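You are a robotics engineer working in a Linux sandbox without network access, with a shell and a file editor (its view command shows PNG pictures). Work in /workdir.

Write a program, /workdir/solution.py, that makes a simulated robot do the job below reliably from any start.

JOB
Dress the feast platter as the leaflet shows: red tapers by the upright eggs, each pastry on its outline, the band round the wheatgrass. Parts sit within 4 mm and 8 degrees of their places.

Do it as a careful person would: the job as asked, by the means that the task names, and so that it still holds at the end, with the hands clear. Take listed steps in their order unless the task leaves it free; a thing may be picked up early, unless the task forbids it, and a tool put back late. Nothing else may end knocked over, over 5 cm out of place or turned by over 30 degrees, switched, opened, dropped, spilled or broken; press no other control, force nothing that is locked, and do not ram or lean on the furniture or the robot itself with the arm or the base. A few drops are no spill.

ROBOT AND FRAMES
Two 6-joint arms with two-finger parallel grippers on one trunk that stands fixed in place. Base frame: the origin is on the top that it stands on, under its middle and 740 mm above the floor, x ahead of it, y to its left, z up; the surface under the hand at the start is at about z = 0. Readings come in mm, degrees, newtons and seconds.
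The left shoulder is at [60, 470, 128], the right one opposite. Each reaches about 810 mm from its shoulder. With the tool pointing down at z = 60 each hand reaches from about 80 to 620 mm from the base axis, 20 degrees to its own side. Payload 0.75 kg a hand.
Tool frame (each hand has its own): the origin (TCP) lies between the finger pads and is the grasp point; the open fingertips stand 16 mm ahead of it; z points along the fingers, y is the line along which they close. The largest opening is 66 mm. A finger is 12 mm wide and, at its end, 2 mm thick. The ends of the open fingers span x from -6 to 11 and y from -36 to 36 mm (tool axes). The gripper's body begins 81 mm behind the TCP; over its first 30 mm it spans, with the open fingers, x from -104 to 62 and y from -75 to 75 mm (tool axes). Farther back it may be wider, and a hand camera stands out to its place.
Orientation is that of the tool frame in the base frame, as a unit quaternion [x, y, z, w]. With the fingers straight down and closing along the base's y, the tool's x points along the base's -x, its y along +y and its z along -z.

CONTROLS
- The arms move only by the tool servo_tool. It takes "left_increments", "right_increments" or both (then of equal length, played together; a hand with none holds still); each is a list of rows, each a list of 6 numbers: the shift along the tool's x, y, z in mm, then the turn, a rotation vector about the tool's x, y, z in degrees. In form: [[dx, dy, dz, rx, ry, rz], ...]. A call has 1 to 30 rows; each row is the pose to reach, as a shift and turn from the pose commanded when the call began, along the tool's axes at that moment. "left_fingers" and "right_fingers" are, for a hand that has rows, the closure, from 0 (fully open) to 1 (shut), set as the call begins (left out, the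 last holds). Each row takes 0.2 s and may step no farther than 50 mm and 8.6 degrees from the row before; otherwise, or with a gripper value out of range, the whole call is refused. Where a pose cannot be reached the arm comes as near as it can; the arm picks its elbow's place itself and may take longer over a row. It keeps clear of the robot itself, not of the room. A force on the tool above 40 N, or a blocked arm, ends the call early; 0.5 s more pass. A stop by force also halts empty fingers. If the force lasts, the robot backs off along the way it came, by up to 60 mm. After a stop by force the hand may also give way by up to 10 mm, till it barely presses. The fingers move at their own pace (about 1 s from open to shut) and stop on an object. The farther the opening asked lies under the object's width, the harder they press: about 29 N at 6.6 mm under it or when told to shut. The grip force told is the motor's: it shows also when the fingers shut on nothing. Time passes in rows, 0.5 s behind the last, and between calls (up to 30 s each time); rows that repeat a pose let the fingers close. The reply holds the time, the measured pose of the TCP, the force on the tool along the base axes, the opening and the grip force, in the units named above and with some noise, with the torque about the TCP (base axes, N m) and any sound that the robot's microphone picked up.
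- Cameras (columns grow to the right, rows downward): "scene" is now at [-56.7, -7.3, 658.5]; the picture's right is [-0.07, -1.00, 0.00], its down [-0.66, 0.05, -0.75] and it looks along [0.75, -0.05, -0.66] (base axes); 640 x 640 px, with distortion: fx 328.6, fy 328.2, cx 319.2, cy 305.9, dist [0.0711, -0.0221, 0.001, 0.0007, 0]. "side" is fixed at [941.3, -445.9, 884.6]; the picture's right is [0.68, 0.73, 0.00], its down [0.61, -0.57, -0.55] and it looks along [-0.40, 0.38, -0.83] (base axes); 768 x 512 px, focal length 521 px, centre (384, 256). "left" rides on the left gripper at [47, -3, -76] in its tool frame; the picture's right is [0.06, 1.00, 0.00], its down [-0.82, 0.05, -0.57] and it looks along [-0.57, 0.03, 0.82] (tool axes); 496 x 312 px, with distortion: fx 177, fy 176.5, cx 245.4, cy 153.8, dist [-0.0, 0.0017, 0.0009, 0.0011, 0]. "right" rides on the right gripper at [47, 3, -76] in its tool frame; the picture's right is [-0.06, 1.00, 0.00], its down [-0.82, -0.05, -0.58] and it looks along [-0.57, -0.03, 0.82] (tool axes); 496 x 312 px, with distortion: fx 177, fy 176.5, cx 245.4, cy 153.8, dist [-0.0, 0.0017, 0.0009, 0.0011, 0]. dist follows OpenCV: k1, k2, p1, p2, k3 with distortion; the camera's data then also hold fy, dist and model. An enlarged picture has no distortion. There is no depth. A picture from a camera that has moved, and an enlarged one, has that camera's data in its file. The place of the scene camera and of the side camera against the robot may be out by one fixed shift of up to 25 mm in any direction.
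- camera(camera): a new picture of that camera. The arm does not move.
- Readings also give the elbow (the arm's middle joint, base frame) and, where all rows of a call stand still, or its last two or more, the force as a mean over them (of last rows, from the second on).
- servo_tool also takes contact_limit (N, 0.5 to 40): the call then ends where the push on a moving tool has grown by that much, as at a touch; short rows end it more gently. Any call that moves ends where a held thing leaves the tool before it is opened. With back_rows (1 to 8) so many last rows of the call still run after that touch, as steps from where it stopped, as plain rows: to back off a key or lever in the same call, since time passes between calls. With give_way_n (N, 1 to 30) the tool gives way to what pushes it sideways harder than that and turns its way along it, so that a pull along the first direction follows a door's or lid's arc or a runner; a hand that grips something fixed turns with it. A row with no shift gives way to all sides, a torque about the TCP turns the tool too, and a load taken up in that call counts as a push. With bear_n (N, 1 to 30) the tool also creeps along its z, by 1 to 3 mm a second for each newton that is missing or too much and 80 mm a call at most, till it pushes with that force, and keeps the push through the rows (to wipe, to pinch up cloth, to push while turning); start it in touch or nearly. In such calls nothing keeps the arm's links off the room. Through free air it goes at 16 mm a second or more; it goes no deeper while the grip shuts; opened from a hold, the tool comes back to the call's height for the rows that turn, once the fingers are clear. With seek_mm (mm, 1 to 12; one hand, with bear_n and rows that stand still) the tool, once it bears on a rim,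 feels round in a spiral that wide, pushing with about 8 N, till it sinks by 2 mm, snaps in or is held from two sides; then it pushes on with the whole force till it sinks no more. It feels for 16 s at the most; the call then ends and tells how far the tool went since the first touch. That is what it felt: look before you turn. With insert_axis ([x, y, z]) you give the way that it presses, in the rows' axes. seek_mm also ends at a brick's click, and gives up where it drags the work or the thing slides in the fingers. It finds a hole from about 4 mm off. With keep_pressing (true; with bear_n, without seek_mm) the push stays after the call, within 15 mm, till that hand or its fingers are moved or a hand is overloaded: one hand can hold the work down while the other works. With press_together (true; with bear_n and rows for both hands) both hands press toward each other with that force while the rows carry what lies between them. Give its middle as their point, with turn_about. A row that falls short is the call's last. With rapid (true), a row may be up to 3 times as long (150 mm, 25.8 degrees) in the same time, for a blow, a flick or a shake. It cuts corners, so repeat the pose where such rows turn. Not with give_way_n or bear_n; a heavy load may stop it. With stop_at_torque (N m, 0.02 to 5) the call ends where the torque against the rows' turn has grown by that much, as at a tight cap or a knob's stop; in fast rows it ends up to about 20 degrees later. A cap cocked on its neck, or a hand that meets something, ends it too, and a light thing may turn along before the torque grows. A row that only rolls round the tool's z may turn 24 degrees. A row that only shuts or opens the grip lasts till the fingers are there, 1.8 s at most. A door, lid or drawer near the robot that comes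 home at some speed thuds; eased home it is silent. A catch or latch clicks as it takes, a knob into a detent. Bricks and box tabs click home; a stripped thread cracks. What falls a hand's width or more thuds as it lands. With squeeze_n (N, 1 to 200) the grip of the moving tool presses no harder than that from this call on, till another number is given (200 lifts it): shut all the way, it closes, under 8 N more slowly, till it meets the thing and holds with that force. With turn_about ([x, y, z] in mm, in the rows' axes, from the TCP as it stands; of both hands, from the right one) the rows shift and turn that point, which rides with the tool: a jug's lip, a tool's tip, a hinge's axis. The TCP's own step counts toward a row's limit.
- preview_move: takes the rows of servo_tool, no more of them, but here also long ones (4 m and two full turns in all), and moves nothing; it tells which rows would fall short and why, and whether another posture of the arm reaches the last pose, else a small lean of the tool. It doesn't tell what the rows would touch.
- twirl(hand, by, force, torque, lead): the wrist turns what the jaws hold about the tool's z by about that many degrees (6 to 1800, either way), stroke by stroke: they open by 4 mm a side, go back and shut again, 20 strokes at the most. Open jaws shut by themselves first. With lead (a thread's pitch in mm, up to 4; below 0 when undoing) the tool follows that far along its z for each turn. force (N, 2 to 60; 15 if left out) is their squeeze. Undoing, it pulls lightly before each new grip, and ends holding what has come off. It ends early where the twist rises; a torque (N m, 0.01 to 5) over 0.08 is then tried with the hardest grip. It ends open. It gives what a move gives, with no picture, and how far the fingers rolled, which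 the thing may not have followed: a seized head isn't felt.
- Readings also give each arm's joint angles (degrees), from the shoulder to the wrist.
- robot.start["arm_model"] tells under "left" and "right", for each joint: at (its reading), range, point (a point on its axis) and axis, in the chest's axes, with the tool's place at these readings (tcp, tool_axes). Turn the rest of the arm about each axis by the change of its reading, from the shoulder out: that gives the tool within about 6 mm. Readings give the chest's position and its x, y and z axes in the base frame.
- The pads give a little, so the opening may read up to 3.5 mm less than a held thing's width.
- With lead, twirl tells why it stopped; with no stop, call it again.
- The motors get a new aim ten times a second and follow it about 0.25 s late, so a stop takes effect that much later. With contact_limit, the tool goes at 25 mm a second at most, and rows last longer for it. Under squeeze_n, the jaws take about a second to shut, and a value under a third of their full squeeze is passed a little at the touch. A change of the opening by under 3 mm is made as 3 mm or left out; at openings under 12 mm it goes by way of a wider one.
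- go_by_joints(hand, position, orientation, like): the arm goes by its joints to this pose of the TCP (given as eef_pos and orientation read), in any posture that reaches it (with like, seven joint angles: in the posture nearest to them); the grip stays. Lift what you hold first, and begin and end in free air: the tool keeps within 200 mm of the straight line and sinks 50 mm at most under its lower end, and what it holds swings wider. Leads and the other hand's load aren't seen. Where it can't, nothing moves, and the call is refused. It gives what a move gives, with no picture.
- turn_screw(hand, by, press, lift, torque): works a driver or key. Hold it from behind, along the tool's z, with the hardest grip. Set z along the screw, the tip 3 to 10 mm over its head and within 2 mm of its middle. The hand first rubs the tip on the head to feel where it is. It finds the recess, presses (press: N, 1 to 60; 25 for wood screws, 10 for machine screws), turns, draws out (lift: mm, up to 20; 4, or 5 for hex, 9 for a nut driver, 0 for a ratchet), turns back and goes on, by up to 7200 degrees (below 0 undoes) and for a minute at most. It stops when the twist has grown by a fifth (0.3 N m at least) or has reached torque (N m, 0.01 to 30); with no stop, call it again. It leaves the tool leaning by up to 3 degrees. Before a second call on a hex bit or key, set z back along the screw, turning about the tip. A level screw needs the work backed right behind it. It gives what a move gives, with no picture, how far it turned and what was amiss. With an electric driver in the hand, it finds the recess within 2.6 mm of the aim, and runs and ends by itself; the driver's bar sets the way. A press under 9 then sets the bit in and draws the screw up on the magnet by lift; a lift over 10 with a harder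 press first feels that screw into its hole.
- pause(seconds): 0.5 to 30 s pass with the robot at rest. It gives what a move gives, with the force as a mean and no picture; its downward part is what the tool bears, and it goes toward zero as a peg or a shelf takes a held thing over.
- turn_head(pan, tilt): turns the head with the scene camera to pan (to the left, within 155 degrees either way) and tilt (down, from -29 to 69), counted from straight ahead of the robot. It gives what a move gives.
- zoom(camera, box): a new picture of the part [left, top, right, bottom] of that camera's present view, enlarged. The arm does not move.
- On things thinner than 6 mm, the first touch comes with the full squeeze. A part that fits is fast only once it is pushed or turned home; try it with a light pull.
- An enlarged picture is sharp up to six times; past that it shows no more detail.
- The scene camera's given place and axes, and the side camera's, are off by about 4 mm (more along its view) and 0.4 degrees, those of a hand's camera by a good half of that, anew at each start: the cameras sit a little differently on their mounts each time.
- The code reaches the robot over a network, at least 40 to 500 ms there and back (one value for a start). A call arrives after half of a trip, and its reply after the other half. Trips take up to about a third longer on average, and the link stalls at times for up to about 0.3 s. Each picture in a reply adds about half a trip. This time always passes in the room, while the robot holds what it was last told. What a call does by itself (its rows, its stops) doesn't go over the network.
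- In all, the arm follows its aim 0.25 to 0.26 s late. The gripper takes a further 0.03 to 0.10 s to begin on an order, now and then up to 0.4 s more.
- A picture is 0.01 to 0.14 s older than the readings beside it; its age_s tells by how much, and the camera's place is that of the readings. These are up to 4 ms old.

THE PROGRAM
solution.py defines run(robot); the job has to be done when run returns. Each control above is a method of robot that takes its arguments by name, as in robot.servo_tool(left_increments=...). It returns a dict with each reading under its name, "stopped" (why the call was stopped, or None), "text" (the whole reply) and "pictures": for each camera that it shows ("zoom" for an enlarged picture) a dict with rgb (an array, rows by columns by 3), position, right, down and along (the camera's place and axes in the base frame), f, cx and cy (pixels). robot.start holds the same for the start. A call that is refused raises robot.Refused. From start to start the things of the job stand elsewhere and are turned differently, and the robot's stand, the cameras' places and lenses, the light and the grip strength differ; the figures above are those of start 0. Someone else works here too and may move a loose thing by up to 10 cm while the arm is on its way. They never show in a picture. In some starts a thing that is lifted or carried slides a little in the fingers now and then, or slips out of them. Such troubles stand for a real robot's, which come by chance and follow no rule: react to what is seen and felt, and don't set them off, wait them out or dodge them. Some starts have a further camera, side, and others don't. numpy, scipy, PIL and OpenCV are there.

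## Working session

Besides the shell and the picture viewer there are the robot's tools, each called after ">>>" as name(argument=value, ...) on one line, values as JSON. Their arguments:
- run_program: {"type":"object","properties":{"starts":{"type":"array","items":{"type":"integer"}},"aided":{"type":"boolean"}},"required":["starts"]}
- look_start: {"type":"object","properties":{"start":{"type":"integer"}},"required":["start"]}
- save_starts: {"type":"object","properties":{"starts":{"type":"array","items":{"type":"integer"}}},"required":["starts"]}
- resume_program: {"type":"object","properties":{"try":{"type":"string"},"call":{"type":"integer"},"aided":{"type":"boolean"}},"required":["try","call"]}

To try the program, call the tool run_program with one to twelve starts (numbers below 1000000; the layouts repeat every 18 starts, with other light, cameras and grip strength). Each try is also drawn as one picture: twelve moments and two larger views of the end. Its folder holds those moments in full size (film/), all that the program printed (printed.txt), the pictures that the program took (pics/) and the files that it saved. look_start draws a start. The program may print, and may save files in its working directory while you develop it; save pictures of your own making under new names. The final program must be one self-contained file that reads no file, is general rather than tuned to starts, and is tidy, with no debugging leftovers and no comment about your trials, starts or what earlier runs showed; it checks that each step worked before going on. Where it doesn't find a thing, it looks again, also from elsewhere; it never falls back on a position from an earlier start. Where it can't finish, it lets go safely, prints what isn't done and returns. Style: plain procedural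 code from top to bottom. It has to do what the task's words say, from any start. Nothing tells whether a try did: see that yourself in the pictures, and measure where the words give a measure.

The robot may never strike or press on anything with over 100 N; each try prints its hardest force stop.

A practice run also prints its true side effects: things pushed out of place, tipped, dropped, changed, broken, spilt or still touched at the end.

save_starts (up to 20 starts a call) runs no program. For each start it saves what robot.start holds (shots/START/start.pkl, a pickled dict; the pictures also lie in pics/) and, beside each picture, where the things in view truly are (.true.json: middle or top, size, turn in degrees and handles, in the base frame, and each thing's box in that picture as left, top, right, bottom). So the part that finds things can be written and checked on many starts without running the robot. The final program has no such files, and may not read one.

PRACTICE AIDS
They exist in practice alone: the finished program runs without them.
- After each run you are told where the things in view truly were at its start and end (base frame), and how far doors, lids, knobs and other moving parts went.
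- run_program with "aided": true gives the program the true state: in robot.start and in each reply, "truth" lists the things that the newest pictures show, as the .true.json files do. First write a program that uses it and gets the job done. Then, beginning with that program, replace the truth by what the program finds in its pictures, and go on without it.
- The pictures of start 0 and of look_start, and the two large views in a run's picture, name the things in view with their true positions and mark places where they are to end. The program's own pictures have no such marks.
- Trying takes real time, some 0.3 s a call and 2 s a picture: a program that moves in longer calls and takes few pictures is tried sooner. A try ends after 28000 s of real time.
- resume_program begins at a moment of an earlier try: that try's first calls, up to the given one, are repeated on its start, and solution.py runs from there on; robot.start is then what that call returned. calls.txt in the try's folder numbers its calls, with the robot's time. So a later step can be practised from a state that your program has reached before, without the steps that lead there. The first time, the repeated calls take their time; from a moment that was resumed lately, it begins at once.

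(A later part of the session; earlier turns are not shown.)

```bash
cd /workdir && cat src/p1_base.py src/p2_see.py
```

```text
"""Dress the feast platter: wheatgrass, band, tapers, eggs, pakhlava, shekerbura.

Neither arm reaches the far side of the platter, so both hands turn it by its rim
between placements and turn it back at the end. Units are mm and degrees.
"""
import itertools

import cv2
import numpy as np
from numpy.lib.stride_tricks import sliding_window_view
from scipy.spatial import ConvexHull
from scipy.spatial.transform import Rotation

inv, norm = np.linalg.inv, np.linalg.norm
HANDS = ("left", "right")
ARM = {}
LENS = {}
WORLD = {}


class Trouble(Exception):
    """A step did not work."""


# ---------------------------------------------------------------- geometry

def frame(position=(0, 0, 0), rotation=np.eye(3)):
    position, rotation = np.asarray(position, float), np.asarray(rotation, float)
    pose = np.zeros(np.broadcast_shapes(position.shape[:-1], rotation.shape[:-2]) + (4, 4))
    pose[..., :3, :3], pose[..., :3, 3], pose[..., 3, 3] = rotation, position, 1
    return pose


def turn(axis, angle):
    angle = np.radians(angle)
    k = "xyz".index(axis)
    i, j = (k + 1) % 3, (k + 2) % 3
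    pose = np.zeros(np.shape(angle) + (4, 4))
    pose[..., k, k] = pose[..., 3, 3] = 1
    pose[..., i, i] = pose[..., j, j] = np.cos(angle)
    pose[..., j, i], pose[..., i, j] = np.sin(angle), -np.sin(angle)
    return pose


def shift(x=0.0, y=0.0, z=0.0):
    return frame(np.stack(np.broadcast_arrays(x, y, z), -1))


def to_row(pose):
    return np.r_[pose[:3, 3], Rotation.from_matrix(pose[:3, :3]).as_rotvec(degrees=True)]


def from_row(row):
    return frame(row[:3], Rotation.from_rotvec(row[3:], degrees=True).as_matrix())


def apply(pose, points):
    return np.asarray(points, float) @ pose[:3, :3].T + pose[:3, 3]


def unit(vectors):
    return vectors / np.maximum(norm(vectors, axis=-1, keepdims=True), 1e-9)


def wrap(angle, period=360):
    return (angle + period / 2) % period - period / 2


def heading(vector):
    return np.degrees(np.arctan2(vector[..., 1], vector[..., 0]))


def angle_between(a, b):
    return np.degrees(np.arccos(np.clip(np.sum(unit(np.asarray(a)) * unit(np.asarray(b)), -1), -1, 1)))


def circle(radius, height, count):
    angles = np.arange(count) * 2 * np.pi / count
    return np.c_[radius * np.cos(angles), radius * np.sin(angles), np.full(count, float(height))]


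def jacobian(function, count, step=1e-3):
    value = function(np.zeros(count))
    return value, np.array([(function(step * e) - value) / step for e in np.eye(count)]).T


def pointing_down(position, yaw=0.0, lean=0.0, azimuth=0.0):
    """Tool pose whose fingers point down, tipped by lean towards the azimuth."""
    return (frame(position) @ turn("z", azimuth) @ turn("y", -np.asarray(lean))
            @ turn("z", np.subtract(yaw, azimuth)) @ turn("y", 180))


# ---------------------------------------------------------------- the arms' kinematics

SIDE = {"left": -1.0, "right": 1.0}
SHOULDER = {"left": np.array([60.0, 470, 128]), "right": np.array([60.0, -470, 128])}
UPPER_ARM, FOREARM, HAND_LENGTH = np.hypot(60, 300), 300.0, 199.7
ELBOW_SET = np.degrees(np.arctan2(60, 300))
JOINT_LOW = np.array([-120, -60, 26, -125, 12, -168])
JOINT_HIGH = np.array([120, 67, 150, 125, 122, 168])


def links(hand, q):
    """Frames of the six joints and of the tool, as the robot reckons them."""
    side, q = SIDE[hand], np.asarray(q)
    steps = (frame(SHOULDER[hand]) @ turn("z", side * q[..., 0]), turn("y", q[..., 1]),
             shift(60, 0, 300) @ turn("y", q[..., 2]), turn("z", side * q[..., 3]),
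             shift(z=FOREARM) @ turn("y", q[..., 4]), turn("z", side * q[..., 5]), shift(z=HAND_LENGTH))
    return list(itertools.accumulate(steps, np.matmul))


def link_angles(hand, pose):
    """The inverse of links; out of reach the elbow comes out straight."""
    side = SIDE[hand]
    wrist = pose[..., :3, 3] - HAND_LENGTH * pose[..., :3, 2] - SHOULDER[hand]
    azimuth, span = heading(wrist), np.minimum(norm(wrist, axis=-1), UPPER_ARM + FOREARM - 1e-6)
    bend = np.degrees(np.arccos((span ** 2 - UPPER_ARM ** 2 - FOREARM ** 2) / (2 * UPPER_ARM * FOREARM)))
    inner = np.degrees(np.arccos((span ** 2 + UPPER_ARM ** 2 - FOREARM ** 2) / (2 * UPPER_ARM * span)))
    upper = angle_between(wrist, [0, 0, 1]) - inner
    rest = turn("y", -upper - bend) @ turn("z", -azimuth) @ pose
    return np.stack([side * azimuth, upper - ELBOW_SET, bend + ELBOW_SET, side * heading(rest[..., :, 2]),
                     np.degrees(np.arccos(np.clip(rest[..., 2, 2], -1, 1))),
                     side * np.degrees(np.arctan2(rest[..., 2, 1], -rest[..., 2, 0]))], -1)


def tool_at(hand, q):
    """Where the tool truly is at these joint readings."""
    return ARM[hand]["base"] @ links(hand, q + ARM[hand]["offsets"])[-1]


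def joints_for(hand, pose):
    return link_angles(hand, inv(ARM[hand]["base"]) @ pose) - ARM[hand]["offsets"]


def joint_margin(hand, q):
    """How many degrees the posture is inside the range that is worked in."""
    straight = q[..., 2] + ARM[hand]["offsets"][2] - JOINT_LOW[2] + 3
    return np.minimum(np.minimum(q - JOINT_LOW, JOINT_HIGH - q).min(-1), straight)


def allowed(q):
    """The nearest posture that keeps off the joints' stops."""
    return np.clip(q, JOINT_LOW - [20, 20, 12, 20, 7, 4], JOINT_HIGH + [20, 2, 20, 20, 2.5, 4])


def tool(hand):
    return tool_at(hand, ARM[hand]["q"])


# ---------------------------------------------------------------- moving soft joints

FRICTION = np.array([0.15, 0.78, 0.43, 0.2, 0.17, 0.14])
SAG = np.array([0, 1.15, 0.3, 0.55, 0.22, 0])


def reading_pose(reply, hand):
    return frame(reply[hand + "_eef_pos"], Rotation.from_quat(reply[hand + "_orientation"]).as_matrix())


def note(reply):
    for hand in HANDS:
        ARM[hand].update(q=link_angles(hand, reading_pose(reply, hand)), gap=reply[hand + "_finger_gap"],
                         angles=np.delete(reply[hand + "_joint angles"], 2))
    return reply


def lag_terms(hand, q, way):
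    """Per joint: a constant, its share of the weight and its direction of travel."""
    parts = links(hand, q)
    weights = {1: ((20, 0, 206), 0.8), 2: ((0, 0, 170), 0.8), 5: ((-15, 0, 55), 0.85)}
    load = np.zeros(6)
    for joint, axis in ((1, parts[1][:3, 1]), (2, parts[2][:3, 1]), (3, SIDE[hand] * parts[3][:3, 2]),
                        (4, parts[4][:3, 1])):
        for link, (centre, mass) in weights.items():
            if link >= joint:
                lever = apply(parts[link], centre) - parts[joint][:3, 3]
                load[joint] += np.cross(lever, [0, 0, -mass]) @ axis
    return np.c_[np.ones(6), load / [1, 850, 400, 50, 50, 1], way]


def learn_lag(hand, aim, way):
    """Update the model of how far each joint comes to rest from its command."""
    arm = ARM[hand]
    terms = lag_terms(hand, arm["q"], way)
    for j in np.nonzero(way)[0]:
        surprise = aim[j] - arm["q"][j] - terms[j] @ arm["lag"][j]
        spread = arm["lag_spread"][j] + np.diag([0.015, 0.005, 0.005]) ** 2
        gain = spread @ terms[j] / (terms[j] @ spread @ terms[j] + (0.1 + 0.3 * FRICTION[j]) ** 2)
        arm["lag"][j] += gain * np.clip(surprise, -1, 1)
        arm["lag_spread"][j] = spread - np.outer(gain, terms[j] @ spread)


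def anchor(robot, hand):
    """Tell the arm a pose outright, so that later increments count from a known command."""
    arm = ARM[hand]
    arm["sent"] = links(hand, arm["q"] + np.sum(lag_terms(hand, arm["q"], np.zeros(6)) * arm["lag"], 1))[-1]
    note(robot.go_by_joints(hand=hand, position=arm["sent"][:3, 3].tolist(),
                            orientation=Rotation.from_matrix(arm["sent"][:3, :3]).as_quat().tolist(),
                            like=np.insert(arm["angles"], 2, 0).tolist()))


def commands(hand, path):
    """Poses to command so that the joints follow the path in spite of sag and friction."""
    arm = ARM[hand]
    rest, way, poses = arm["q"].copy(), np.zeros(6), []
    for q in path:
        moving = np.abs(q - rest) > 0.04
        way, rest = np.where(moving, np.sign(q - rest), way), np.where(moving, q, rest)
        aim = q + np.sum(lag_terms(hand, q, way) * arm["lag"], 1)
        poses.append(links(hand, allowed(aim))[-1])
    travelled = np.abs(path[-1] - [arm["q"], *path][max(0, len(path) - 4)]) > 0.5
    return poses, aim, way * travelled


def play(robot, poses, **options):
    """Command a list of poses for each hand, together; returns why it stopped, if it did."""
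    rows = {hand: [ARM[hand]["sent"]] for hand in poses}
    for k in range(max(map(len, poses.values())) + 1):
        steps = {hand: to_row(inv(rows[hand][-1]) @ poses[hand][min(k, len(poses[hand]) - 1)]) for hand in poses}
        pieces = 1 + int(max(max(norm(step[:3]) / 48, norm(step[3:]) / 8.4) for step in steps.values()))
        for hand in poses:
            rows[hand] += [rows[hand][-1] @ from_row(steps[hand] * (n + 1) / pieces) for n in range(pieces)]
    for first in range(1, len(rows[hand]), 30):
        batch = {hand: rows[hand][first:first + 30] for hand in poses}
        reply = note(robot.servo_tool(**options, **{
            hand + "_increments": [to_row(inv(ARM[hand]["sent"]) @ pose).tolist() for pose in batch[hand]]
            for hand in poses}))
        for hand in poses:
            ARM[hand]["sent"] = reading_pose(reply, hand) if reply["stopped"] else batch[hand][-1]
        if reply["stopped"]:
            return reply["stopped"]
        for hand in poses:
            if np.abs(link_angles(hand, ARM[hand]["sent"]) - ARM[hand]["q"])[:3].max() > 7:
                anchor(robot, hand)
                return "the arm fell short"
    return None


def drive(robot, paths, free=True, **options):
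    """Follow a list of joint postures with each hand; returns why it stopped, if it did."""
    plans = {hand: commands(hand, path) for hand, path in paths.items()}
    stopped = play(robot, {hand: plans[hand][0] for hand in paths}, **options)
    if free and not stopped:
        for hand in paths:
            learn_lag(hand, *plans[hand][1:])
    return stopped


def line(hand, start, end, pace, spin=5.0):
    """Joint postures along a straight move, at most pace mm and spin degrees a row."""
    step = to_row(inv(start) @ end)
    count = 1 + int(max(norm(step[:3]) / pace, norm(step[3:]) / spin))
    return [allowed(joints_for(hand, start @ from_row(step * (k + 1) / count))) for k in range(count)]


def settle(robot, hand, pose, point=(0, 0, 0), sideways=0.8, upright=1.3, tries=5):
    """Trim the tool till a point on it is where the pose puts it; returns the error that is left.

    Small errors are taken up by elbow and wrist, which stick less than the shoulder.
    """
    arm = ARM[hand]
    for attempt in range(tries + 1):
        def misfit(change):
            now = tool_at(hand, arm["q"] + change)
            return np.r_[apply(now, point) - apply(pose, point), to_row(inv(pose) @ now)[3:] * [0.3, 0.3, 1]]
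        error, slope = jacobian(misfit, 6)
        blocked = attempt > 2 and norm(error[:3]) > 9
        if attempt == tries or blocked or (norm(error[:2]) < sideways and abs(error[2]) < upright and norm(error[3:]) < 1):
            return error[:3]
        used = np.arange(6) >= (0 if norm(error[:3]) > 5 or norm(error[3:5]) > 0.6 else 2)
        change = np.zeros(6)
        change[used] = -np.linalg.lstsq(slope[:, used], error, rcond=None)[0]
        way = np.sign(change) * (np.abs(change) > 0.05)
        middle = np.sum(lag_terms(hand, arm["q"], np.zeros(6)) * arm["lag"], 1)
        pull = link_angles(hand, arm["sent"]) - arm["q"] - middle
        friction = np.maximum(arm["lag"][:, 2], FRICTION)
        pull = np.where(way == 0, 0.5 * pull, way * np.clip(way * pull, 0.5 * friction, 1.6 * friction))
        stopped = play(robot, {hand: [links(hand, allowed(arm["q"] + middle + pull + 0.8 * change))[-1]]})
        if stopped:
            raise Trouble(f"the {hand} hand was stopped: {stopped}")


def closure(gap):
    return float(np.clip(1 - gap / 66, 0, 1))


def fingers(robot, gaps, squeeze=None, rows=5):
    """Set the opening of one or both hands while the arms stand still."""
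    options = {} if squeeze is None else {"squeeze_n": squeeze}
    for hand, gap in gaps.items():
        options.update({hand + "_increments": [[0.0] * 6] * rows, hand + "_fingers": closure(gap)})
    return note(robot.servo_tool(**options))["stopped"]


# ---------------------------------------------------------------- pictures

def given_pose(picture):
    axes = np.array([picture["right"], picture["down"], picture["along"]], float).T
    return frame(picture["position"], Rotation.from_matrix(axes).as_matrix())


def camera_pose(camera):
    return WORLD["scene"] if camera == "scene" else tool(camera) @ ARM[camera]["mount"]


def project(view, points):
    local = apply(inv(view["pose"]), points)
    return local[..., :2] / np.maximum(local[..., 2:], 1) * view["f"] + view["centre"]


def rays(view, pixels):
    local = (np.asarray(pixels, float) - view["centre"]) / view["f"]
    return unit(np.concatenate([local, np.ones(local.shape[:-1] + (1,))], -1) @ view["pose"][:3, :3].T)


def at_height(view, pixels, height):
    """The points at that height which the pixels show."""
    ray, eye = rays(view, pixels), view["pose"][:3, 3]
    return eye + ray * (height - eye[2]) / np.minimum(ray[..., 2:], -1e-3)


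def sample(image, pixels):
    """Interpolated values at the pixels, not-a-number outside the picture."""
    flat = pixels.reshape(-1, 2).astype(np.float32) - 0.5
    grid = np.pad(flat, ((0, 1000 - len(flat) % 1000), (0, 0))).reshape(-1, 1000, 2)
    values = cv2.remap(image, grid[..., 0], grid[..., 1], cv2.INTER_LINEAR, borderValue=(np.nan,) * 4)
    return values.reshape((-1,) + image.shape[2:])[:len(flat)].reshape(pixels.shape[:-1] + image.shape[2:])


def look(robot, camera, points=None):
    """An enlarged picture that takes in the given points, or the whole view."""
    lens = LENS[camera]
    size = np.array(lens["rgb"].shape[1::-1], float)
    middle, part = size / 2, 1.0
    if points is not None:
        local = apply(inv(camera_pose(camera)), points)
        flat = np.clip(local[:, :2] / np.maximum(local[:, 2:], 10), -1.6, 1.6)
        k1, k2 = np.asarray(lens.get("dist", (0, 0)))[:2]
        square = np.sum(flat ** 2, 1, keepdims=True)
        pixels = np.clip(flat * (1 + k1 * square + k2 * square ** 2) * lens["f"] + [lens["cx"], lens["cy"]], 0, size)
        part = np.clip(np.max(np.ptp(pixels, axis=0) / size), 1 / 6, 1)
        middle = np.clip((pixels.min(0) + pixels.max(0)) / 2, part * size / 2, size - part * size / 2)
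    box = np.r_[middle - part * size / 2, middle + part * size / 2].round().astype(int).tolist()
    return as_view(camera, robot.zoom(camera=camera, box=box)["pictures"]["zoom"])


def as_view(camera, picture):
    view = dict(camera=camera, image=picture["rgb"].astype(np.float32) * LENS[camera]["gain"], f=picture["f"],
                centre=np.array([picture["cx"], picture["cy"]]), pose=WORLD["scene"], arms=arm_bodies(camera))
    if camera != "scene":
        view["q"] = link_angles(camera, given_pose(picture) @ inv(ARM[camera]["given_mount"]))
        view["tool"] = tool_at(camera, view["q"])
        view["pose"] = view["tool"] @ ARM[camera]["mount"]
    return view


def around(centre, radius, low=0.0, high=0.0):
    """Points that span an upright cylinder, to aim a picture at."""
    return np.vstack([circle(radius, low, 12), circle(radius, high, 12)]) + [centre[0], centre[1], 0]


def top_view(view, centre, half, height, scale):
    """The picture laid flat at a height: columns run along x, rows along y."""
    ticks = np.arange(-half, half + scale / 2, scale)
    x, y = np.meshgrid(centre[0] + ticks, centre[1] + ticks)
    return sample(view["image"], project(view, np.stack([x, y, np.full(x.shape, height)], -1)))


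def edge_points(corners, spacing):
    """Points along a closed anticlockwise outline, and its outward normals there."""
    points, normals = [], []
    for a, b in zip(corners, np.roll(corners, -1, 0)):
        count = max(1, int(norm(b - a) / spacing))
        points += [a + (b - a) * (k + 0.5) / count for k in range(count)]
        normals += [unit(np.r_[b[1] - a[1], a[0] - b[0], np.zeros(len(a) - 2)])] * count
    return np.array(points), np.array(normals)


def peak_offset(score, offsets):
    """Where each row of scores peaks, between the samples, and how high."""
    k = np.argmax(score[:, 1:-1], 1) + 1
    before, top, after = (score[np.arange(len(k)), k + n] for n in (-1, 0, 1))
    nudge = np.clip(0.5 * (before - after) / np.minimum(before - 2 * top + after, -1e-6), -1, 1)
    return offsets[k] + nudge * (offsets[1] - offsets[0]), top, k


# ---------------------------------------------------------------- the platter

FLOOR = 5.0
DIAMOND_MARK = np.array([[86.2, 0, 0], [122, -21.8, 0], [157.8, 0, 0], [122, 21.8, 0]])
MOON_MARK = np.array([[105.6 + 39 * np.cos(a), 37.3 * np.sin(a), 0] for a in np.radians(np.arange(-90, 91, 7.5))])
MARKS = ([apply(turn("z", a), DIAMOND_MARK) for a in range(30, 360, 60)]
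         + [apply(turn("z", a), MOON_MARK) for a in range(0, 360, 120)])
MARK_POINTS, MARK_NORMALS = (np.vstack(part) for part in zip(*[edge_points(mark, 2.5) for mark in MARKS]))


def warmth(colours):
    """Nought on white and grey, high on copper."""
    return (colours[..., 0] - colours[..., 2]) / (colours[..., 0] + colours[..., 2] + 10)


def mark_edges(view, platter, reach):
    """Find the white outlines' edges near where they are expected."""
    points, normals = apply(platter, MARK_POINTS), MARK_NORMALS @ platter[:3, :3].T
    pixels = project(view, points)
    along = unit(project(view, points + np.cross([0, 0, 0.5], normals)) - pixels)
    across = along[:, ::-1] * [1, -1]
    across *= np.sign(np.sum(across * (project(view, points + 0.5 * normals) - pixels), 1))[:, None]
    offsets = np.arange(-reach - 3, reach + 3.01, 0.5)
    colours = np.nan_to_num(sample(view["image"], pixels[:, None] + across[:, None] * offsets[:, None]))
    warm, lit = warmth(colours), colours[..., 0] > 45
    step = warm[:, 12:] - warm[:, :-12]
    fitting = (warm[:, :-12] < 0.2) & (step > 0.09) & lit[:, :-12] & lit[:, 12:]
    drop = colours[:, 5:-7, 2] - colours[:, 7:-5, 2]
    found, strength, k = peak_offset(drop * cv2.dilate(np.uint8(fitting), np.ones((1, 3))), offsets[6:-6])
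    good = (strength > 12) & fitting[np.arange(len(k)), k]
    glare = colours[np.arange(len(k)), k + 12, 2] / (colours[np.arange(len(k)), k, 2] + 1)
    return good, pixels + across * found[:, None], across, np.clip(glare, 0, 1.2)


def fit_marks(view, platter, spread, reaches):
    """Adjust the platter's pose to one picture; returns it, its information and the edges that agree."""
    start, bias = platter, np.zeros(3)
    prior = np.diag(1 / np.r_[spread, 0.3, 0.3, 1.0] ** 2)
    for reach in reaches:
        good, found, across, glare = mark_edges(view, platter, reach)
        if good.sum() < 12:
            return start, prior[:6, :6], 0
        for _ in range(3):
            def misfit(change):
                wider, blur, shine = bias + change[6:]
                pixels = project(view, apply(platter @ from_row(change[:6]), MARK_POINTS + wider * MARK_NORMALS))
                return (np.sum((pixels - found) * across, 1) + blur + shine * glare)[good]
            error, slope = jacobian(misfit, 9)
            weight = 1 / (0.3 * (1 + (4 * error / reach) ** 2)) ** 2
            information = slope.T @ (slope * weight[:, None]) + prior
            gone = np.r_[to_row(inv(start) @ platter), bias]
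            change = -np.linalg.solve(information, slope.T @ (weight * error) + prior @ gone)
            platter, bias = platter @ from_row(change[:6]), bias + change[6:]
    return platter, inv(inv(information)[:6, :6]), int(np.sum(np.abs(error) < 0.8))


def search_platter(view, centre, half, yaws):
    """The platter's rough pose, by matching its pattern over a wide area."""
    image = np.nan_to_num(top_view(view, centre, half + 180, FLOOR, 3))
    lit, warm = np.float32(image[..., 0] > 45), np.clip(warmth(image), 0.03, 0.55)
    weight = cv2.GaussianBlur(lit, (0, 0), 9) + 1e-3
    flat = lit * (cv2.GaussianBlur(warm * lit, (0, 0), 9) / weight - warm)
    flat /= np.sqrt(cv2.GaussianBlur(flat ** 2, (0, 0), 9) / weight) + 0.05
    best = (-np.inf, None)
    for yaw in yaws:
        pattern = np.zeros((121, 121), np.float32)
        cv2.circle(pattern, (60, 60), 59, 0.4, -1)
        cv2.circle(pattern, (60, 60), 55, -0.4, -1)
        for mark in MARKS:
            cv2.fillPoly(pattern, [np.int32((apply(turn("z", yaw), mark)[:, :2] / 3 + 60) * 16)], 1.0, shift=4)
        _, score, _, at = cv2.minMaxLoc(cv2.matchTemplate(flat, pattern, cv2.TM_CCORR))
        if score > best[0]:
            best = (score, shift(*(np.asarray(centre[:2]) - half + 3 * np.array(at)), FLOOR) @ turn("z", yaw))
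    return best[1]


def balance(camera, view, platter):
    """Set the camera's colour gains so that the outlines come out an even white."""
    colours = sample(view["image"], project(view, apply(platter, MARK_POINTS - 5 * MARK_NORMALS)))
    colours = colours[(warmth(colours) < 0.25) & (colours[:, 0] > 60)]
    LENS[camera]["gain"] = LENS[camera]["gain"] * np.float32(200 / np.median(colours, 0))


def level_world(robot):
    """Find the platter and correct the scene camera's pose so that the platter lies level on the table."""
    centre = np.array([510.0, 0])
    for half in (180, 300):
        view = look(robot, "scene", around(centre, half + 150))
        platter = search_platter(view, centre, half, range(-60, 60, 3))
        view = look(robot, "scene", around(platter[:3, 3], 185))
        platter, _, count = fit_marks(view, platter, [10, 10, 20, 1, 1, 3], (16, 10, 6, 3))
        if count > 150:
            break
    else:
        raise Trouble("the platter was not found")
    balance("scene", view, platter)
    view = look(robot, "scene", around(platter[:3, 3], 170))
    platter = fit_marks(view, platter, [10, 10, 20, 1, 1, 3], (4, 2, 2))[0]
    level = shift(*platter[:2, 3], FLOOR) @ turn("z", heading(platter[:3, 0]))
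    WORLD.update(scene=level @ inv(platter) @ WORLD["scene"], platter=level)
```

```bash
cd /workdir && cat src/p3a_models.py src/p3b_fit.py
```

```text
# ---------------------------------------------------------------- what the things look like

def saturation(colours):
    return (colours[..., 0] - colours[..., 2]) / (colours[..., 0] + 12)


def hue(colours):
    """Nought on red and grey, one on yellow."""
    return (colours[..., 1] - colours[..., 2]) / np.maximum(colours[..., 0] - colours[..., 2], 0.14 * colours[..., 0] + 8)


def ramp(values, low, high):
    return np.clip((values - low) / (high - low), 0, 1)


def redness(colours):
    return ramp((colours[..., 0] - 2.6 * colours[..., 1] + 1.6 * colours[..., 2]) / (colours[..., 0] + 20), 0.05, 0.4)


def not_red(colours):
    return 1 - redness(colours)


def yellowness(colours):
    return ramp(saturation(colours), 0.48, 0.72) * ramp(hue(colours), 0.5, 0.62) * ramp(hue(colours), 1.15, 0.95)


def greenness(colours):
    return ramp((colours[..., 1] - np.maximum(colours[..., 0], colours[..., 2])) / (colours[..., 1] + 8), -0.05, 0.15)


def leafiness(colours):
    """High on grass, half as high on the soil under it."""
    return 0.6 * greenness(colours) + 0.6 * ramp(colours[..., 2], 110, 35)


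def whiteness(colours):
    return 1.5 * ramp(np.abs(saturation(colours)), 0.45, 0.08) * ramp(colours[..., 0], 40, 80)


def bakedness(colours):
    return ramp(saturation(colours), 0.42, 0.66) * ramp(hue(colours), 0.1, 0.22) * ramp(hue(colours), 0.72, 0.62)


def glaze(colours):
    return ramp(colours[..., 0] - colours[..., 2], 50, 140) * ramp(hue(colours), 0.66, 0.56) * ramp(hue(colours), 0.2, 0.3)


def paleness(colours):
    return ramp(saturation(colours), 0.68, 0.42) * ramp(colours[..., 0], 40, 80)


def creaminess(colours):
    return 8 * np.clip(hue(colours), 0.45, 0.8) * (colours[..., 0] > colours[..., 1])


def doughiness(colours):
    return ramp(hue(colours), 0.38, 0.58)


def darkness(colours):
    return -2.5 * np.log(np.maximum(colours[..., 2], 0) + 10)


def lightness(colours):
    return -darkness(colours)


def copper(colours):
    return ramp(saturation(colours), 0.42, 0.62)


def lathe(profile, count=32):
    return np.vstack([circle(radius, height, count) for radius, height in profile])


def box(xs, ys, zs):
    return np.array(list(itertools.product(xs, ys, zs)), float)


def balls(centres, radius):
    return np.c_[centres, np.full(len(centres), float(radius))]


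def part(points, tint, count=None, depth=2.5, normals=None, facing=(0, 0, 1)):
    """A convex body, or with normals a flat mark, whose tint is stronger inside its outline than outside."""
    return dict(points=points, tint=tint, count=count or len(points), depth=depth, normals=normals, facing=facing)


def model(parts, cover, solid=None, skin=(), **facts):
    """Parts are what is seen of a thing, cover is the balls that others keep clear of, solid what hides others.

    Skin lists points inside the thing with the tint that shows there.
    """
    solid = [parts[0]["points"]] if solid is None else solid
    body = np.vstack(solid)
    ways = np.vstack([unit(lathe([(1, -1), (1, 0), (1, 1)], 12)), [[0, 0, -1], [0, 0, 1]]])
    return dict(parts=parts, balls=np.vstack(cover), body=body, middle=(body.min(0) + body.max(0)) / 2,
                radius=norm(np.ptp(body, axis=0)) / 2, hulls=[np.c_[ways, -(ways @ p.T).max(1)] for p in solid],
                skin=skin, **facts)


def herringbone():
    points, normals = [], []
    for row, slope, count in ((-6, 1, 8), (0, -1, 8), (6, 1, 6)):
        along, across = unit(np.array([[5, 4 * slope, 0], [-4 * slope, 5, 0]]))
        for y, run, side in itertools.product(np.arange(count) * 4 - 2 * count + 2, (-1.7, 1.7), (-1, 1)):
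            points.append([row + 0.6, y, 21.4 - 0.03 * row] + run * along + 0.7 * side * across)
            normals.append(side * across)
    return part(np.array(points), darkness, depth=0.65, normals=np.array(normals))


def layers(attitude):
    """The edges of a pakhlava's dark layers, on the sides that this attitude turns up."""
    edges, parts = list(itertools.product(range(-15, 16, 6), enumerate((3.6, 6.5, 9, 11.6, 13.9, 16.6, 19.2)))), []
    normals = np.array([attitude[:3, 2] * (k % 2 * 2 - 1) for _, (k, _) in edges])
    for middle, facing in zip(*edge_points(PRISM[:4], 38)):
        points = [middle + np.cross([0, 0, run], facing) + [0, 0, z] for run, (_, z) in edges]
        if apply(attitude, facing)[2] > 0:
            parts.append(part(apply(attitude, points), darkness, None, 1.1, normals, apply(attitude, facing)))
    return parts


def fallen_model(sort, attitude, parts, skin, width, tumbles):
    """A pastry that rests on another side than its base, with the turns about x after which it falls upright."""
    body = apply(attitude, KINDS[sort]["body"])
    origin = np.r_[(body.min(0) + body.max(0))[:2] / 2, body[:, 2].min()]
    return model([dict(piece, points=piece["points"] - origin) for piece in parts],
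                 [placed_balls(sort, frame(-origin) @ attitude)], [body - origin],
                 [(points - origin, tint) for points, tint in skin], sort=sort, hand="left", width=width, tumbles=tumbles)


def tipped_pakhlava(attitude):
    layered = apply(attitude, np.vstack([PRISM[:4] + [0, 0, 3.6], PRISM[4:]]))
    parts = [part(layered, bakedness, 32), part(apply(attitude, PRISM), creaminess, 32), *layers(attitude)]
    skin = [(box(range(-8, 9, 4), [-height], [17.1]), tint) for height, tint in ((1.7, doughiness), (19.3, bakedness))]
    return fallen_model("pakhlava", attitude, parts, skin, 20.5, [-47])


def upturned_shekerbura(attitude):
    base = apply(attitude, HALF_DISC * 0.95)
    parts = [part(base, creaminess, 48), part(base, lightness, 48)]
    return fallen_model("shekerbura", attitude, parts, [(base * 0.6, doughiness)], 36, [-116, 116])


def placed_balls(kind, pose):
    return np.c_[apply(pose, KINDS[kind]["balls"][:, :3]), KINDS[kind]["balls"][:, 3]]


def taper_model(tint):
    stick = lathe([(5.8, 0), (5.8, 80.2), (3.1, 87.5)], 16)
    return model([part(stick, tint, 48), part(stick[16:], tint, 24)],
                 [balls(box([0], [0], range(4, 90, 6)), 6.7)],
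                 skin=[(box([0], [0], range(22, 80, 5)), tint)], count=3, hand="right", width=12)


LATITUDES = np.radians(np.linspace(-90, 90, 21))
EGG = lathe(zip(20.3 * np.cos(LATITUDES) * (1 - 0.06 * np.sin(LATITUDES)),
                np.maximum(26.3 + 27.6 * np.sin(LATITUDES), 0)), 24)
POT, GRASS = lathe([(23.5, 0), (28.5, 33), (28.5, 35.5)]), lathe([(23.2, 36), (22.5, 89)], 24)
DIAMOND = edge_points(np.array([[33.0, 0, 0], [0, 20, 0], [-33, 0, 0], [0, -20, 0]]), 4.5)[0]
PRISM = np.vstack([[[33, 0, z], [0, 20, z], [-33, 0, z], [0, -20, z]] for z in (0.0, 20.5)])
HALF_DISC = np.array([[35.7 * np.cos(a) - 15, 34.7 * np.sin(a), 0] for a in LATITUDES])
DOME = apply(turn("y", 1.8), np.vstack([HALF_DISC * scale + [x, 0, z]
                                        for scale, x, z in ((1, 0, 12.2), (0.82, -0.8, 17.7), (0.58, -1, 21.2))]))
CRUST = edge_points(HALF_DISC[::2] * 0.92, 4.5)[0]
SHEET = np.array([[x, y, z] for x, z in ((0, 0), (-144, 263), (-149, 261)) for y in (-210, 210)], float)
STAND = edge_points(np.array([[0.0, -210, 2], [0, 210, 2], [-190, 210, 2], [-190, -210, 2]]), 8)
BOARD_TOP, BOARD_HALF = 10.0, np.array([144.0, 119.0])
PLATE = lathe([(161, -FLOOR), (167.7, 12)], 72)
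KINDS = {
    "pot": model([part(GRASS, leafiness, 48), part(POT[32:], whiteness, 48), part(POT, whiteness, 32)],
                 [balls(lathe([(19.5, 6), (21, 14), (22.5, 22), (23, 30)], 20), 6),
                  balls(lathe([(12, z) for z in (44, 55, 66, 77, 88)], 8), 12.5)],
                 [POT, lathe([(24, 36), (25.5, 98)])],
                 skin=[(lathe([(12, 58), (12, 72)], 8), greenness)], count=1, hand="right", width=57),
    "band": model([part(lathe([(28.25, 0), (28.25, 17)]), redness, 64, 1.7),
                   *[part(circle(24.8, z, 32), not_red, 24, 1.7) for z in (0, 17)]],
                  [balls(lathe([(24.8, 4), (24.8, 14)], 30), 4)],
                  skin=[(lathe([(26.5, 5), (26.5, 13)], 16), redness)], count=1, hand="right", width=56.5),
    "red taper": taper_model(redness),
    "yellow taper": taper_model(yellowness),
    "egg": model([part(EGG, redness, 64)], [[[0, 0, 19, 19.5], [0, 0, 25, 21.2], [0, 0, 32, 19.3], [0, 0, 38, 16]]],
                 skin=[(lathe([(12, 26), (10, 38)], 8), redness)], count=3, hand="right", width=42),
    "pakhlava": model([part(PRISM, bakedness, 48), part(PRISM[4:], glaze, 32),
                       part(lathe([(5.2, 21.5), (5.7, 24), (2, 27.5)], 12), paleness, 24)],
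                      [balls(np.vstack([DIAMOND * 0.88 + [0, 0, z] for z in (5, 12, 18)]), 2.8), [[0, 0, 16, 12]]],
                      skin=[(DIAMOND * 0.55 + [0, 0, 6], bakedness), (circle(1.5, 24.5, 4), paleness)],
                      count=6, hand="left", width=34.2),
    "shekerbura": model([herringbone(), part(DOME, creaminess, 48)],
                        [balls(np.vstack([CRUST + [0, 0, 5], CRUST + [0, 0, 12], CRUST * 0.7 + [0, 0, 18]]), 3.4),
                         balls(box([1], [-12, 0, 12], [10]), 11)], [np.vstack([HALF_DISC, DOME])],
                        skin=[(CRUST * 0.6 + [0, 0, 7], doughiness)], count=3, hand="left", width=36),
    "cup": model([], [balls(lathe([(21.5, 6), (21.5, 16.5)], 22), 4)], [lathe([(25, 0), (25, 20)], 12)]),
    "holder": model([], [balls(circle(8, 7.5, 8), 5)], [lathe([(12, 0), (12, 12)], 12)]),
    "ring": model([], [balls(lathe([(20.5, 8), (20.5, 17.5)], 24), 3)], [lathe([(23.5, 0), (23.5, 20)], 12)]),
    "socket": model([], [balls(lathe([(6.5, 7), (6.5, 13)], 8), 3.5)], [lathe([(9.5, 0), (9.5, 16)], 12)]),
    "collar": model([], [balls(circle(26.5, 4, 24), 3.5)], [lathe([(28.5, 0), (28.5, 6.5)], 12)]),
    "platter": model([part(PLATE, copper, 120), part(MARK_POINTS[::2], whiteness, None, 2.5, MARK_NORMALS[::2])],
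                     [balls(circle(165, 9.5, 190), 3)], [PLATE * [1, 1, 0]]),
    "board": model([part(box(BOARD_HALF[0] * np.array([-1, 1]), [-BOARD_HALF[1], BOARD_HALF[1]], [BOARD_TOP]),
                         creaminess, 160, 3)], [np.zeros((0, 4))]),
    "leaflet": model([part(STAND[0][STAND[0][:, 0] < -15], whiteness, None, 3, STAND[1][STAND[0][:, 0] < -15])],
                     [balls(box([-146 * t], range(-195, 200, 26), [263 * t]), 20) for t in np.linspace(0.03, 0.96, 12)],
                     [SHEET]),
    "tea things": model([], [balls(box([-150, -110, -70], range(215, 400, 40), [35]), 45),
                             balls(box([-150], range(250, 400, 30), [80]), 40),
                             balls(box(range(20, 230, 35), range(215, 400, 35), [5]), 32)],
                        [box([-190, -30], [160, 400], [0, 10])]),
}
FALLEN = {"pakhlava on its left side": tipped_pakhlava(turn("x", 90) @ turn("z", 31.2)),
          "pakhlava on its right side": tipped_pakhlava(turn("x", 90) @ turn("z", -31.2)),
          "upturned shekerbura": upturned_shekerbura(turn("x", 180) @ turn("y", -1.8))}
KINDS.update(FALLEN)
LOOSE = ("pot", "red taper", "yellow taper", "band", "egg", "pakhlava", "shekerbura")
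PASTRIES = ("pakhlava", "shekerbura", *FALLEN)


# ---------------------------------------------------------------- fitting outlines

STEP = np.array([0.2, 0.3, 0.3, 0.2, 0, -0.2, -0.3, -0.3, -0.2])


def outline(view, pose, piece, count):
    """Points round a part's outline in the picture, with their pixels and outward normals."""
    points = apply(pose, piece["points"])
    pixels = project(view, points)
    if piece["normals"] is not None:
        ahead = np.cross(piece["facing"], piece["normals"]) @ pose[:3, :3].T
        return points, pixels, unit((project(view, points + 0.2 * ahead) - pixels)[:, ::-1] * [-1, 1])
    order = cv2.convexHull(pixels.astype(np.float32), returnPoints=False)[:, 0]
    order = np.r_[order, order[0]]
    sides = np.diff(pixels[order], axis=0)
    run = np.r_[0, np.cumsum(norm(sides, axis=1) + 1e-6)]
    along = (np.arange(count) + 0.5) / count * run[-1]
    k = np.searchsorted(run, along) - 1
    share = ((along - run[k]) / (run[k + 1] - run[k]))[:, None]
    rim = points[order[k]] * (1 - share) + points[order[k + 1]] * share
    return rim, project(view, rim), unit(sides[k, ::-1] * [1, -1])


def middle_of(kind, pose):
    return apply(pose, KINDS[kind]["middle"])


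def sort_of(kind):
    """What a thing is, whichever way up it lies."""
    return KINDS[kind].get("sort", kind)


def look_alike(kind, other):
    """Whether the other thing makes this one's outline hard to tell, even from behind it."""
    theirs, mine = KINDS[other]["parts"], KINDS[kind]["parts"]
    return kind in LOOSE and (theirs[0]["tint"] is mine[0]["tint"] if theirs else other in ("socket", "ring"))


def blockers(view, kind, pose, others, alike=True):
    """Faces of the bodies that may hide a thing from the camera, with or without those that look like it."""
    eye, found = view["pose"][:3, 3], list(view["arms"])
    ray = middle_of(kind, pose) - eye
    for other in others:
        its_pose, towards = other["pose"], middle_of(other["kind"], other["pose"]) - eye
        scale = min(1, 0.6 * norm(ray) / norm(towards)) if alike and look_alike(kind, other["kind"]) else 1
        nearest = ray * np.clip(scale * towards @ ray / (ray @ ray), 0, 1)
        if norm(scale * towards - nearest) < KINDS[kind]["radius"] + KINDS[other["kind"]]["radius"]:
            its_pose = frame(eye, scale * np.eye(3)) @ frame(-eye) @ its_pose
            found += [planes @ inv(its_pose) for planes in KINDS[other["kind"]]["hulls"]]
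    return found


def behind(eye, points, bodies):
    """Which points lie behind one of the convex bodies, seen from the eye."""
    covered = np.zeros(len(points), bool)
    for planes in bodies:
        start, end = planes[:, :3] @ eye + planes[:, 3], points @ planes[:, :3].T + planes[:, 3]
        crossing = start / np.where(np.abs(start - end) < 1e-9, 1e-9, start - end)
        enter = np.where(start > 0, np.where(end > 0, 1.0, crossing), 0).max(1)
        covered |= enter < np.where((start <= 0) & (end > 0), crossing, 1).min(1)
    return covered


def hidden(view, points, bodies):
    pixels = project(view, points)
    outside = np.any((pixels < 3) | (pixels > np.array(view["image"].shape[1::-1]) - 3), 1)
    return outside | behind(view["pose"][:3, 3], points, bodies)


def find_edges(view, pose, piece, reach, bodies):
    """Look across a part's outline, within reach mm, for the place where its tint falls off."""
    rim, pixels, normals = outline(view, pose, piece, piece["count"])
    scale, reach = view["f"] / norm(rim.mean(0) - view["pose"][:3, 3]), min(reach, 2 * piece["depth"] ** 1.6)
    width = max(0.9 / scale, 0.4 + 0.12 * reach)
    offsets = np.arange(-reach - 1.7 * width, reach + 1.8 * width, width / 3) * scale
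    lines = pixels[:, None] + normals[:, None] * offsets[:, None]
    colours = sum(sample(view["image"], lines + k * normals[:, None, ::-1] * [1, -1]) for k in (-1.2, 0, 1.2)) / 3
    values = piece["tint"](np.nan_to_num(colours)) + 0 * colours[..., 0]
    steps, contrast = (np.nan_to_num(sliding_window_view(row, 9, 1) @ STEP) for row in (values, colours))
    steps *= ramp(norm(contrast, axis=-1), 4, 14)
    nearness = 1 / (1 + 0.5 * (offsets[4:-4] / (reach * scale)) ** 2)
    found, strength, _ = peak_offset(steps * nearness, offsets[4:-4])
    shown = piece["normals"] is None or unit(view["pose"][:3, 3] - rim) @ pose[:3, :3] @ piece["facing"] > 0.15
    clear = ~hidden(view, rim, bodies) & shown
    return dict(points=apply(inv(pose), rim), pixels=pixels + normals * found[:, None], normals=normals, clear=clear,
                strength=clear * ramp(strength, 0.1, 0.45), scale=np.full(len(rim), scale))


def all_edges(view, pose, parts, reach, bodies):
    edges = [find_edges(view, pose, piece, reach, bodies) for piece in parts]
    return dict({key: np.concatenate([edge[key] for edge in edges]) for key in edges[0]},
                view={key: view[key] for key in ("camera", "pose", "f", "centre")})


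def edge_errors(edges, pose):
    """How far, in mm, the outline at this pose lies from the edges found."""
    return np.sum((project(edges["view"], apply(pose, edges["points"])) - edges["pixels"]) * edges["normals"],
                  1) / edges["scale"]


def agreement(edges, pose):
    """The share of the visible outline that the picture bears out."""
    return np.sum(edges["strength"] * ramp(np.abs(edge_errors(edges, pose)), 1.2, 0.15)) / max(edges["clear"].sum(), 1)


def colouring(view, kind, pose, others):
    """How far the picture shows the thing's colours inside its outline."""
    shares, bodies = [], blockers(view, kind, pose, others, False)
    for points, tint in KINDS[kind]["skin"]:
        points = apply(pose, points)
        points = points[~hidden(view, points, bodies)]
        shares += [np.mean(tint(sample(view["image"], project(view, points))))] if len(points) > 2 else []
    return min(shares, default=1.0)


def height_over_ground(kind, pose):
    points = apply(pose, KINDS[kind]["body"])
    return np.min(points[:, 2] - ground(points))


def belief(kind, guess, doubt, axes=np.eye(3), resting=False):
    """What is expected of a pose before looking: a function that gives its surprise."""
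    def surprise(pose):
        tilt = (pose[:3, :3] @ guess[:3, :3].T)[[2, 0, 1, 1, 2, 0], [1, 2, 0, 2, 0, 1]]
        change = np.r_[(middle_of(kind, pose) - middle_of(kind, guess)) @ axes, 28.65 * (tilt[:3] - tilt[3:]) @ axes]
        return np.r_[change / doubt, [height_over_ground(kind, pose) / 0.4] if resting else []]
    return surprise


def adjust(kind, pose, sightings, surprise, reach, slack=(0.01,)):
    """The pose that best meets the edges of one or more pictures.

    Each picture may be shifted by its slack, and may show the thing a little stouter or thinner.
    """
    drift, centre = np.zeros((len(sightings), 4)), frame(KINDS[kind]["middle"])
    spread = np.c_[slack, slack, slack, np.full(len(slack), 0.4)]
    weight = np.concatenate([edges["strength"] / (0.3 + 1.2 / edges["scale"]) ** 2 for edges in sightings])
    for _ in range(2 * len(sightings)):
        def misfit(change):
            trial, drifts = pose @ centre @ from_row(change[:6]) @ inv(centre), drift + change[6:].reshape(-1, 4)
            errors = [edge_errors(edges, frame(off[:3]) @ trial) + off[3] for edges, off in zip(sightings, drifts)]
            return np.concatenate(errors + [surprise(trial), (drifts / spread).ravel()])
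        error, slope = jacobian(misfit, 6 + drift.size)
        trust = np.r_[weight / (1 + (2.5 * error[:len(weight)] / reach) ** 2) ** 2, np.ones(len(error) - len(weight))]
        change = -np.linalg.solve(slope.T @ (slope * trust[:, None]), slope.T @ (trust * error))
        pose, drift = pose @ centre @ from_row(change[:6]) @ inv(centre), drift + change[6:].reshape(-1, 4)
    return pose


def straightened(view, points, grain, border):
    """The picture round the points at grain mm a pixel; the scene camera's as if it looked straight down."""
    pose = frame(view["pose"][:3, 3]) @ turn("x", 180) if view["camera"] == "scene" else view["pose"]
    small = dict(pose=pose, f=np.median(apply(inv(pose), points)[:, 2]) / grain, centre=np.zeros(2))
    pixels = np.clip(project(small, points), -2 * small["f"], 2 * small["f"])
    small["centre"] = border - pixels.min(0)
    grid = np.stack(np.meshgrid(*[np.arange(int(size) + 2 * border) + 0.5 for size in np.ptp(pixels, axis=0)]), -1)
    blur = 0.4 * grain * view["f"] / norm(points.mean(0) - pose[:3, 3])
    return dict(small, image=sample(cv2.GaussianBlur(view["image"], (0, 0), blur),
                                    project(view, pose[:3, 3] + 100 * rays(small, grid))))


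def candidates(view, parts, poses, span, grain, taken=()):
    """Shift each rough pose about by span mm to where the picture resembles the thing; best first."""
    spots, half = np.array([apply(pose, parts[0]["points"].mean(0)) for pose in poses]), int(span / grain)
    small = straightened(view, np.vstack([apply(pose, piece["points"]) for pose in poses for piece in parts]),
                         grain, half + 12)
    image = small["image"]
    free = np.ones(image.shape[:2], np.float32)
    for other in taken:
        for piece in KINDS[other["kind"]]["parts"]:
            if piece["normals"] is None and piece["tint"] is not not_red:
                cv2.fillConvexPoly(free, np.int32(outline(small, other["pose"], piece, 32)[1]), np.nan)
    windows = [sliding_window_view(np.pad(piece["tint"](np.nan_to_num(image)) * free + 0 * image[..., 0], half,
                                          constant_values=np.nan), (2 * half + 1,) * 2) for piece in parts]
    found = []
    for pose, spot in zip(poses, spots):
        score, count = 0, 0
        for piece, window in zip(parts, windows):
            _, pixels, normals = outline(small, pose, piece, piece["count"] // 2)
            inner, outer = (np.clip(np.int32(pixels + way * piece["depth"] / grain * normals), 0,
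                                    np.array(image.shape[1::-1]) - 1).T for way in (-1, 1))
            steps = np.clip(window[inner[1], inner[0]] - window[outer[1], outer[0]], -0.5, 0.5)
            score, count = score + np.nansum(steps, 0), count + len(pixels)
        for row, column in np.argwhere((score == cv2.dilate(score, np.ones((9, 9)))) & (score > 0.06 * count)):
            there = at_height(small, project(small, spot) + [column - half, row - half], spot[2])
            found.append((score[row, column] / count, frame(there - spot) @ pose))
    return [pose for _, pose in sorted(found, key=lambda item: -item[0])]


def sight(view, kind, guesses, span, expect, others, parts=None):
    """Fit a thing to one picture from the best of some guesses; expect gives the belief that goes with a guess."""
    parts = parts or KINDS[kind]["parts"]
    bodies = blockers(view, kind, guesses[0], others)
    rough = span and candidates(view, parts, guesses, span, min(piece["depth"] for piece in parts) / 1.6)
    best = dict(kind=kind, agreement=0.0, view=view)
    for pose in (rough or guesses[:1])[:3]:
        surprise = expect(pose)
        for reach in (4, 2.5, 1.5, 1.2):
            edges = all_edges(view, pose, parts, reach, bodies)
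            pose = adjust(kind, pose, [edges], surprise, reach)
        if agreement(edges, pose) >= best["agreement"]:
            best.update(pose=pose, agreement=agreement(edges, pose), edges=edges, visible=edges["clear"].mean(),
                        colouring=colouring(view, kind, pose, others))
        if best["agreement"] > 0.8:
            break
    return best
```

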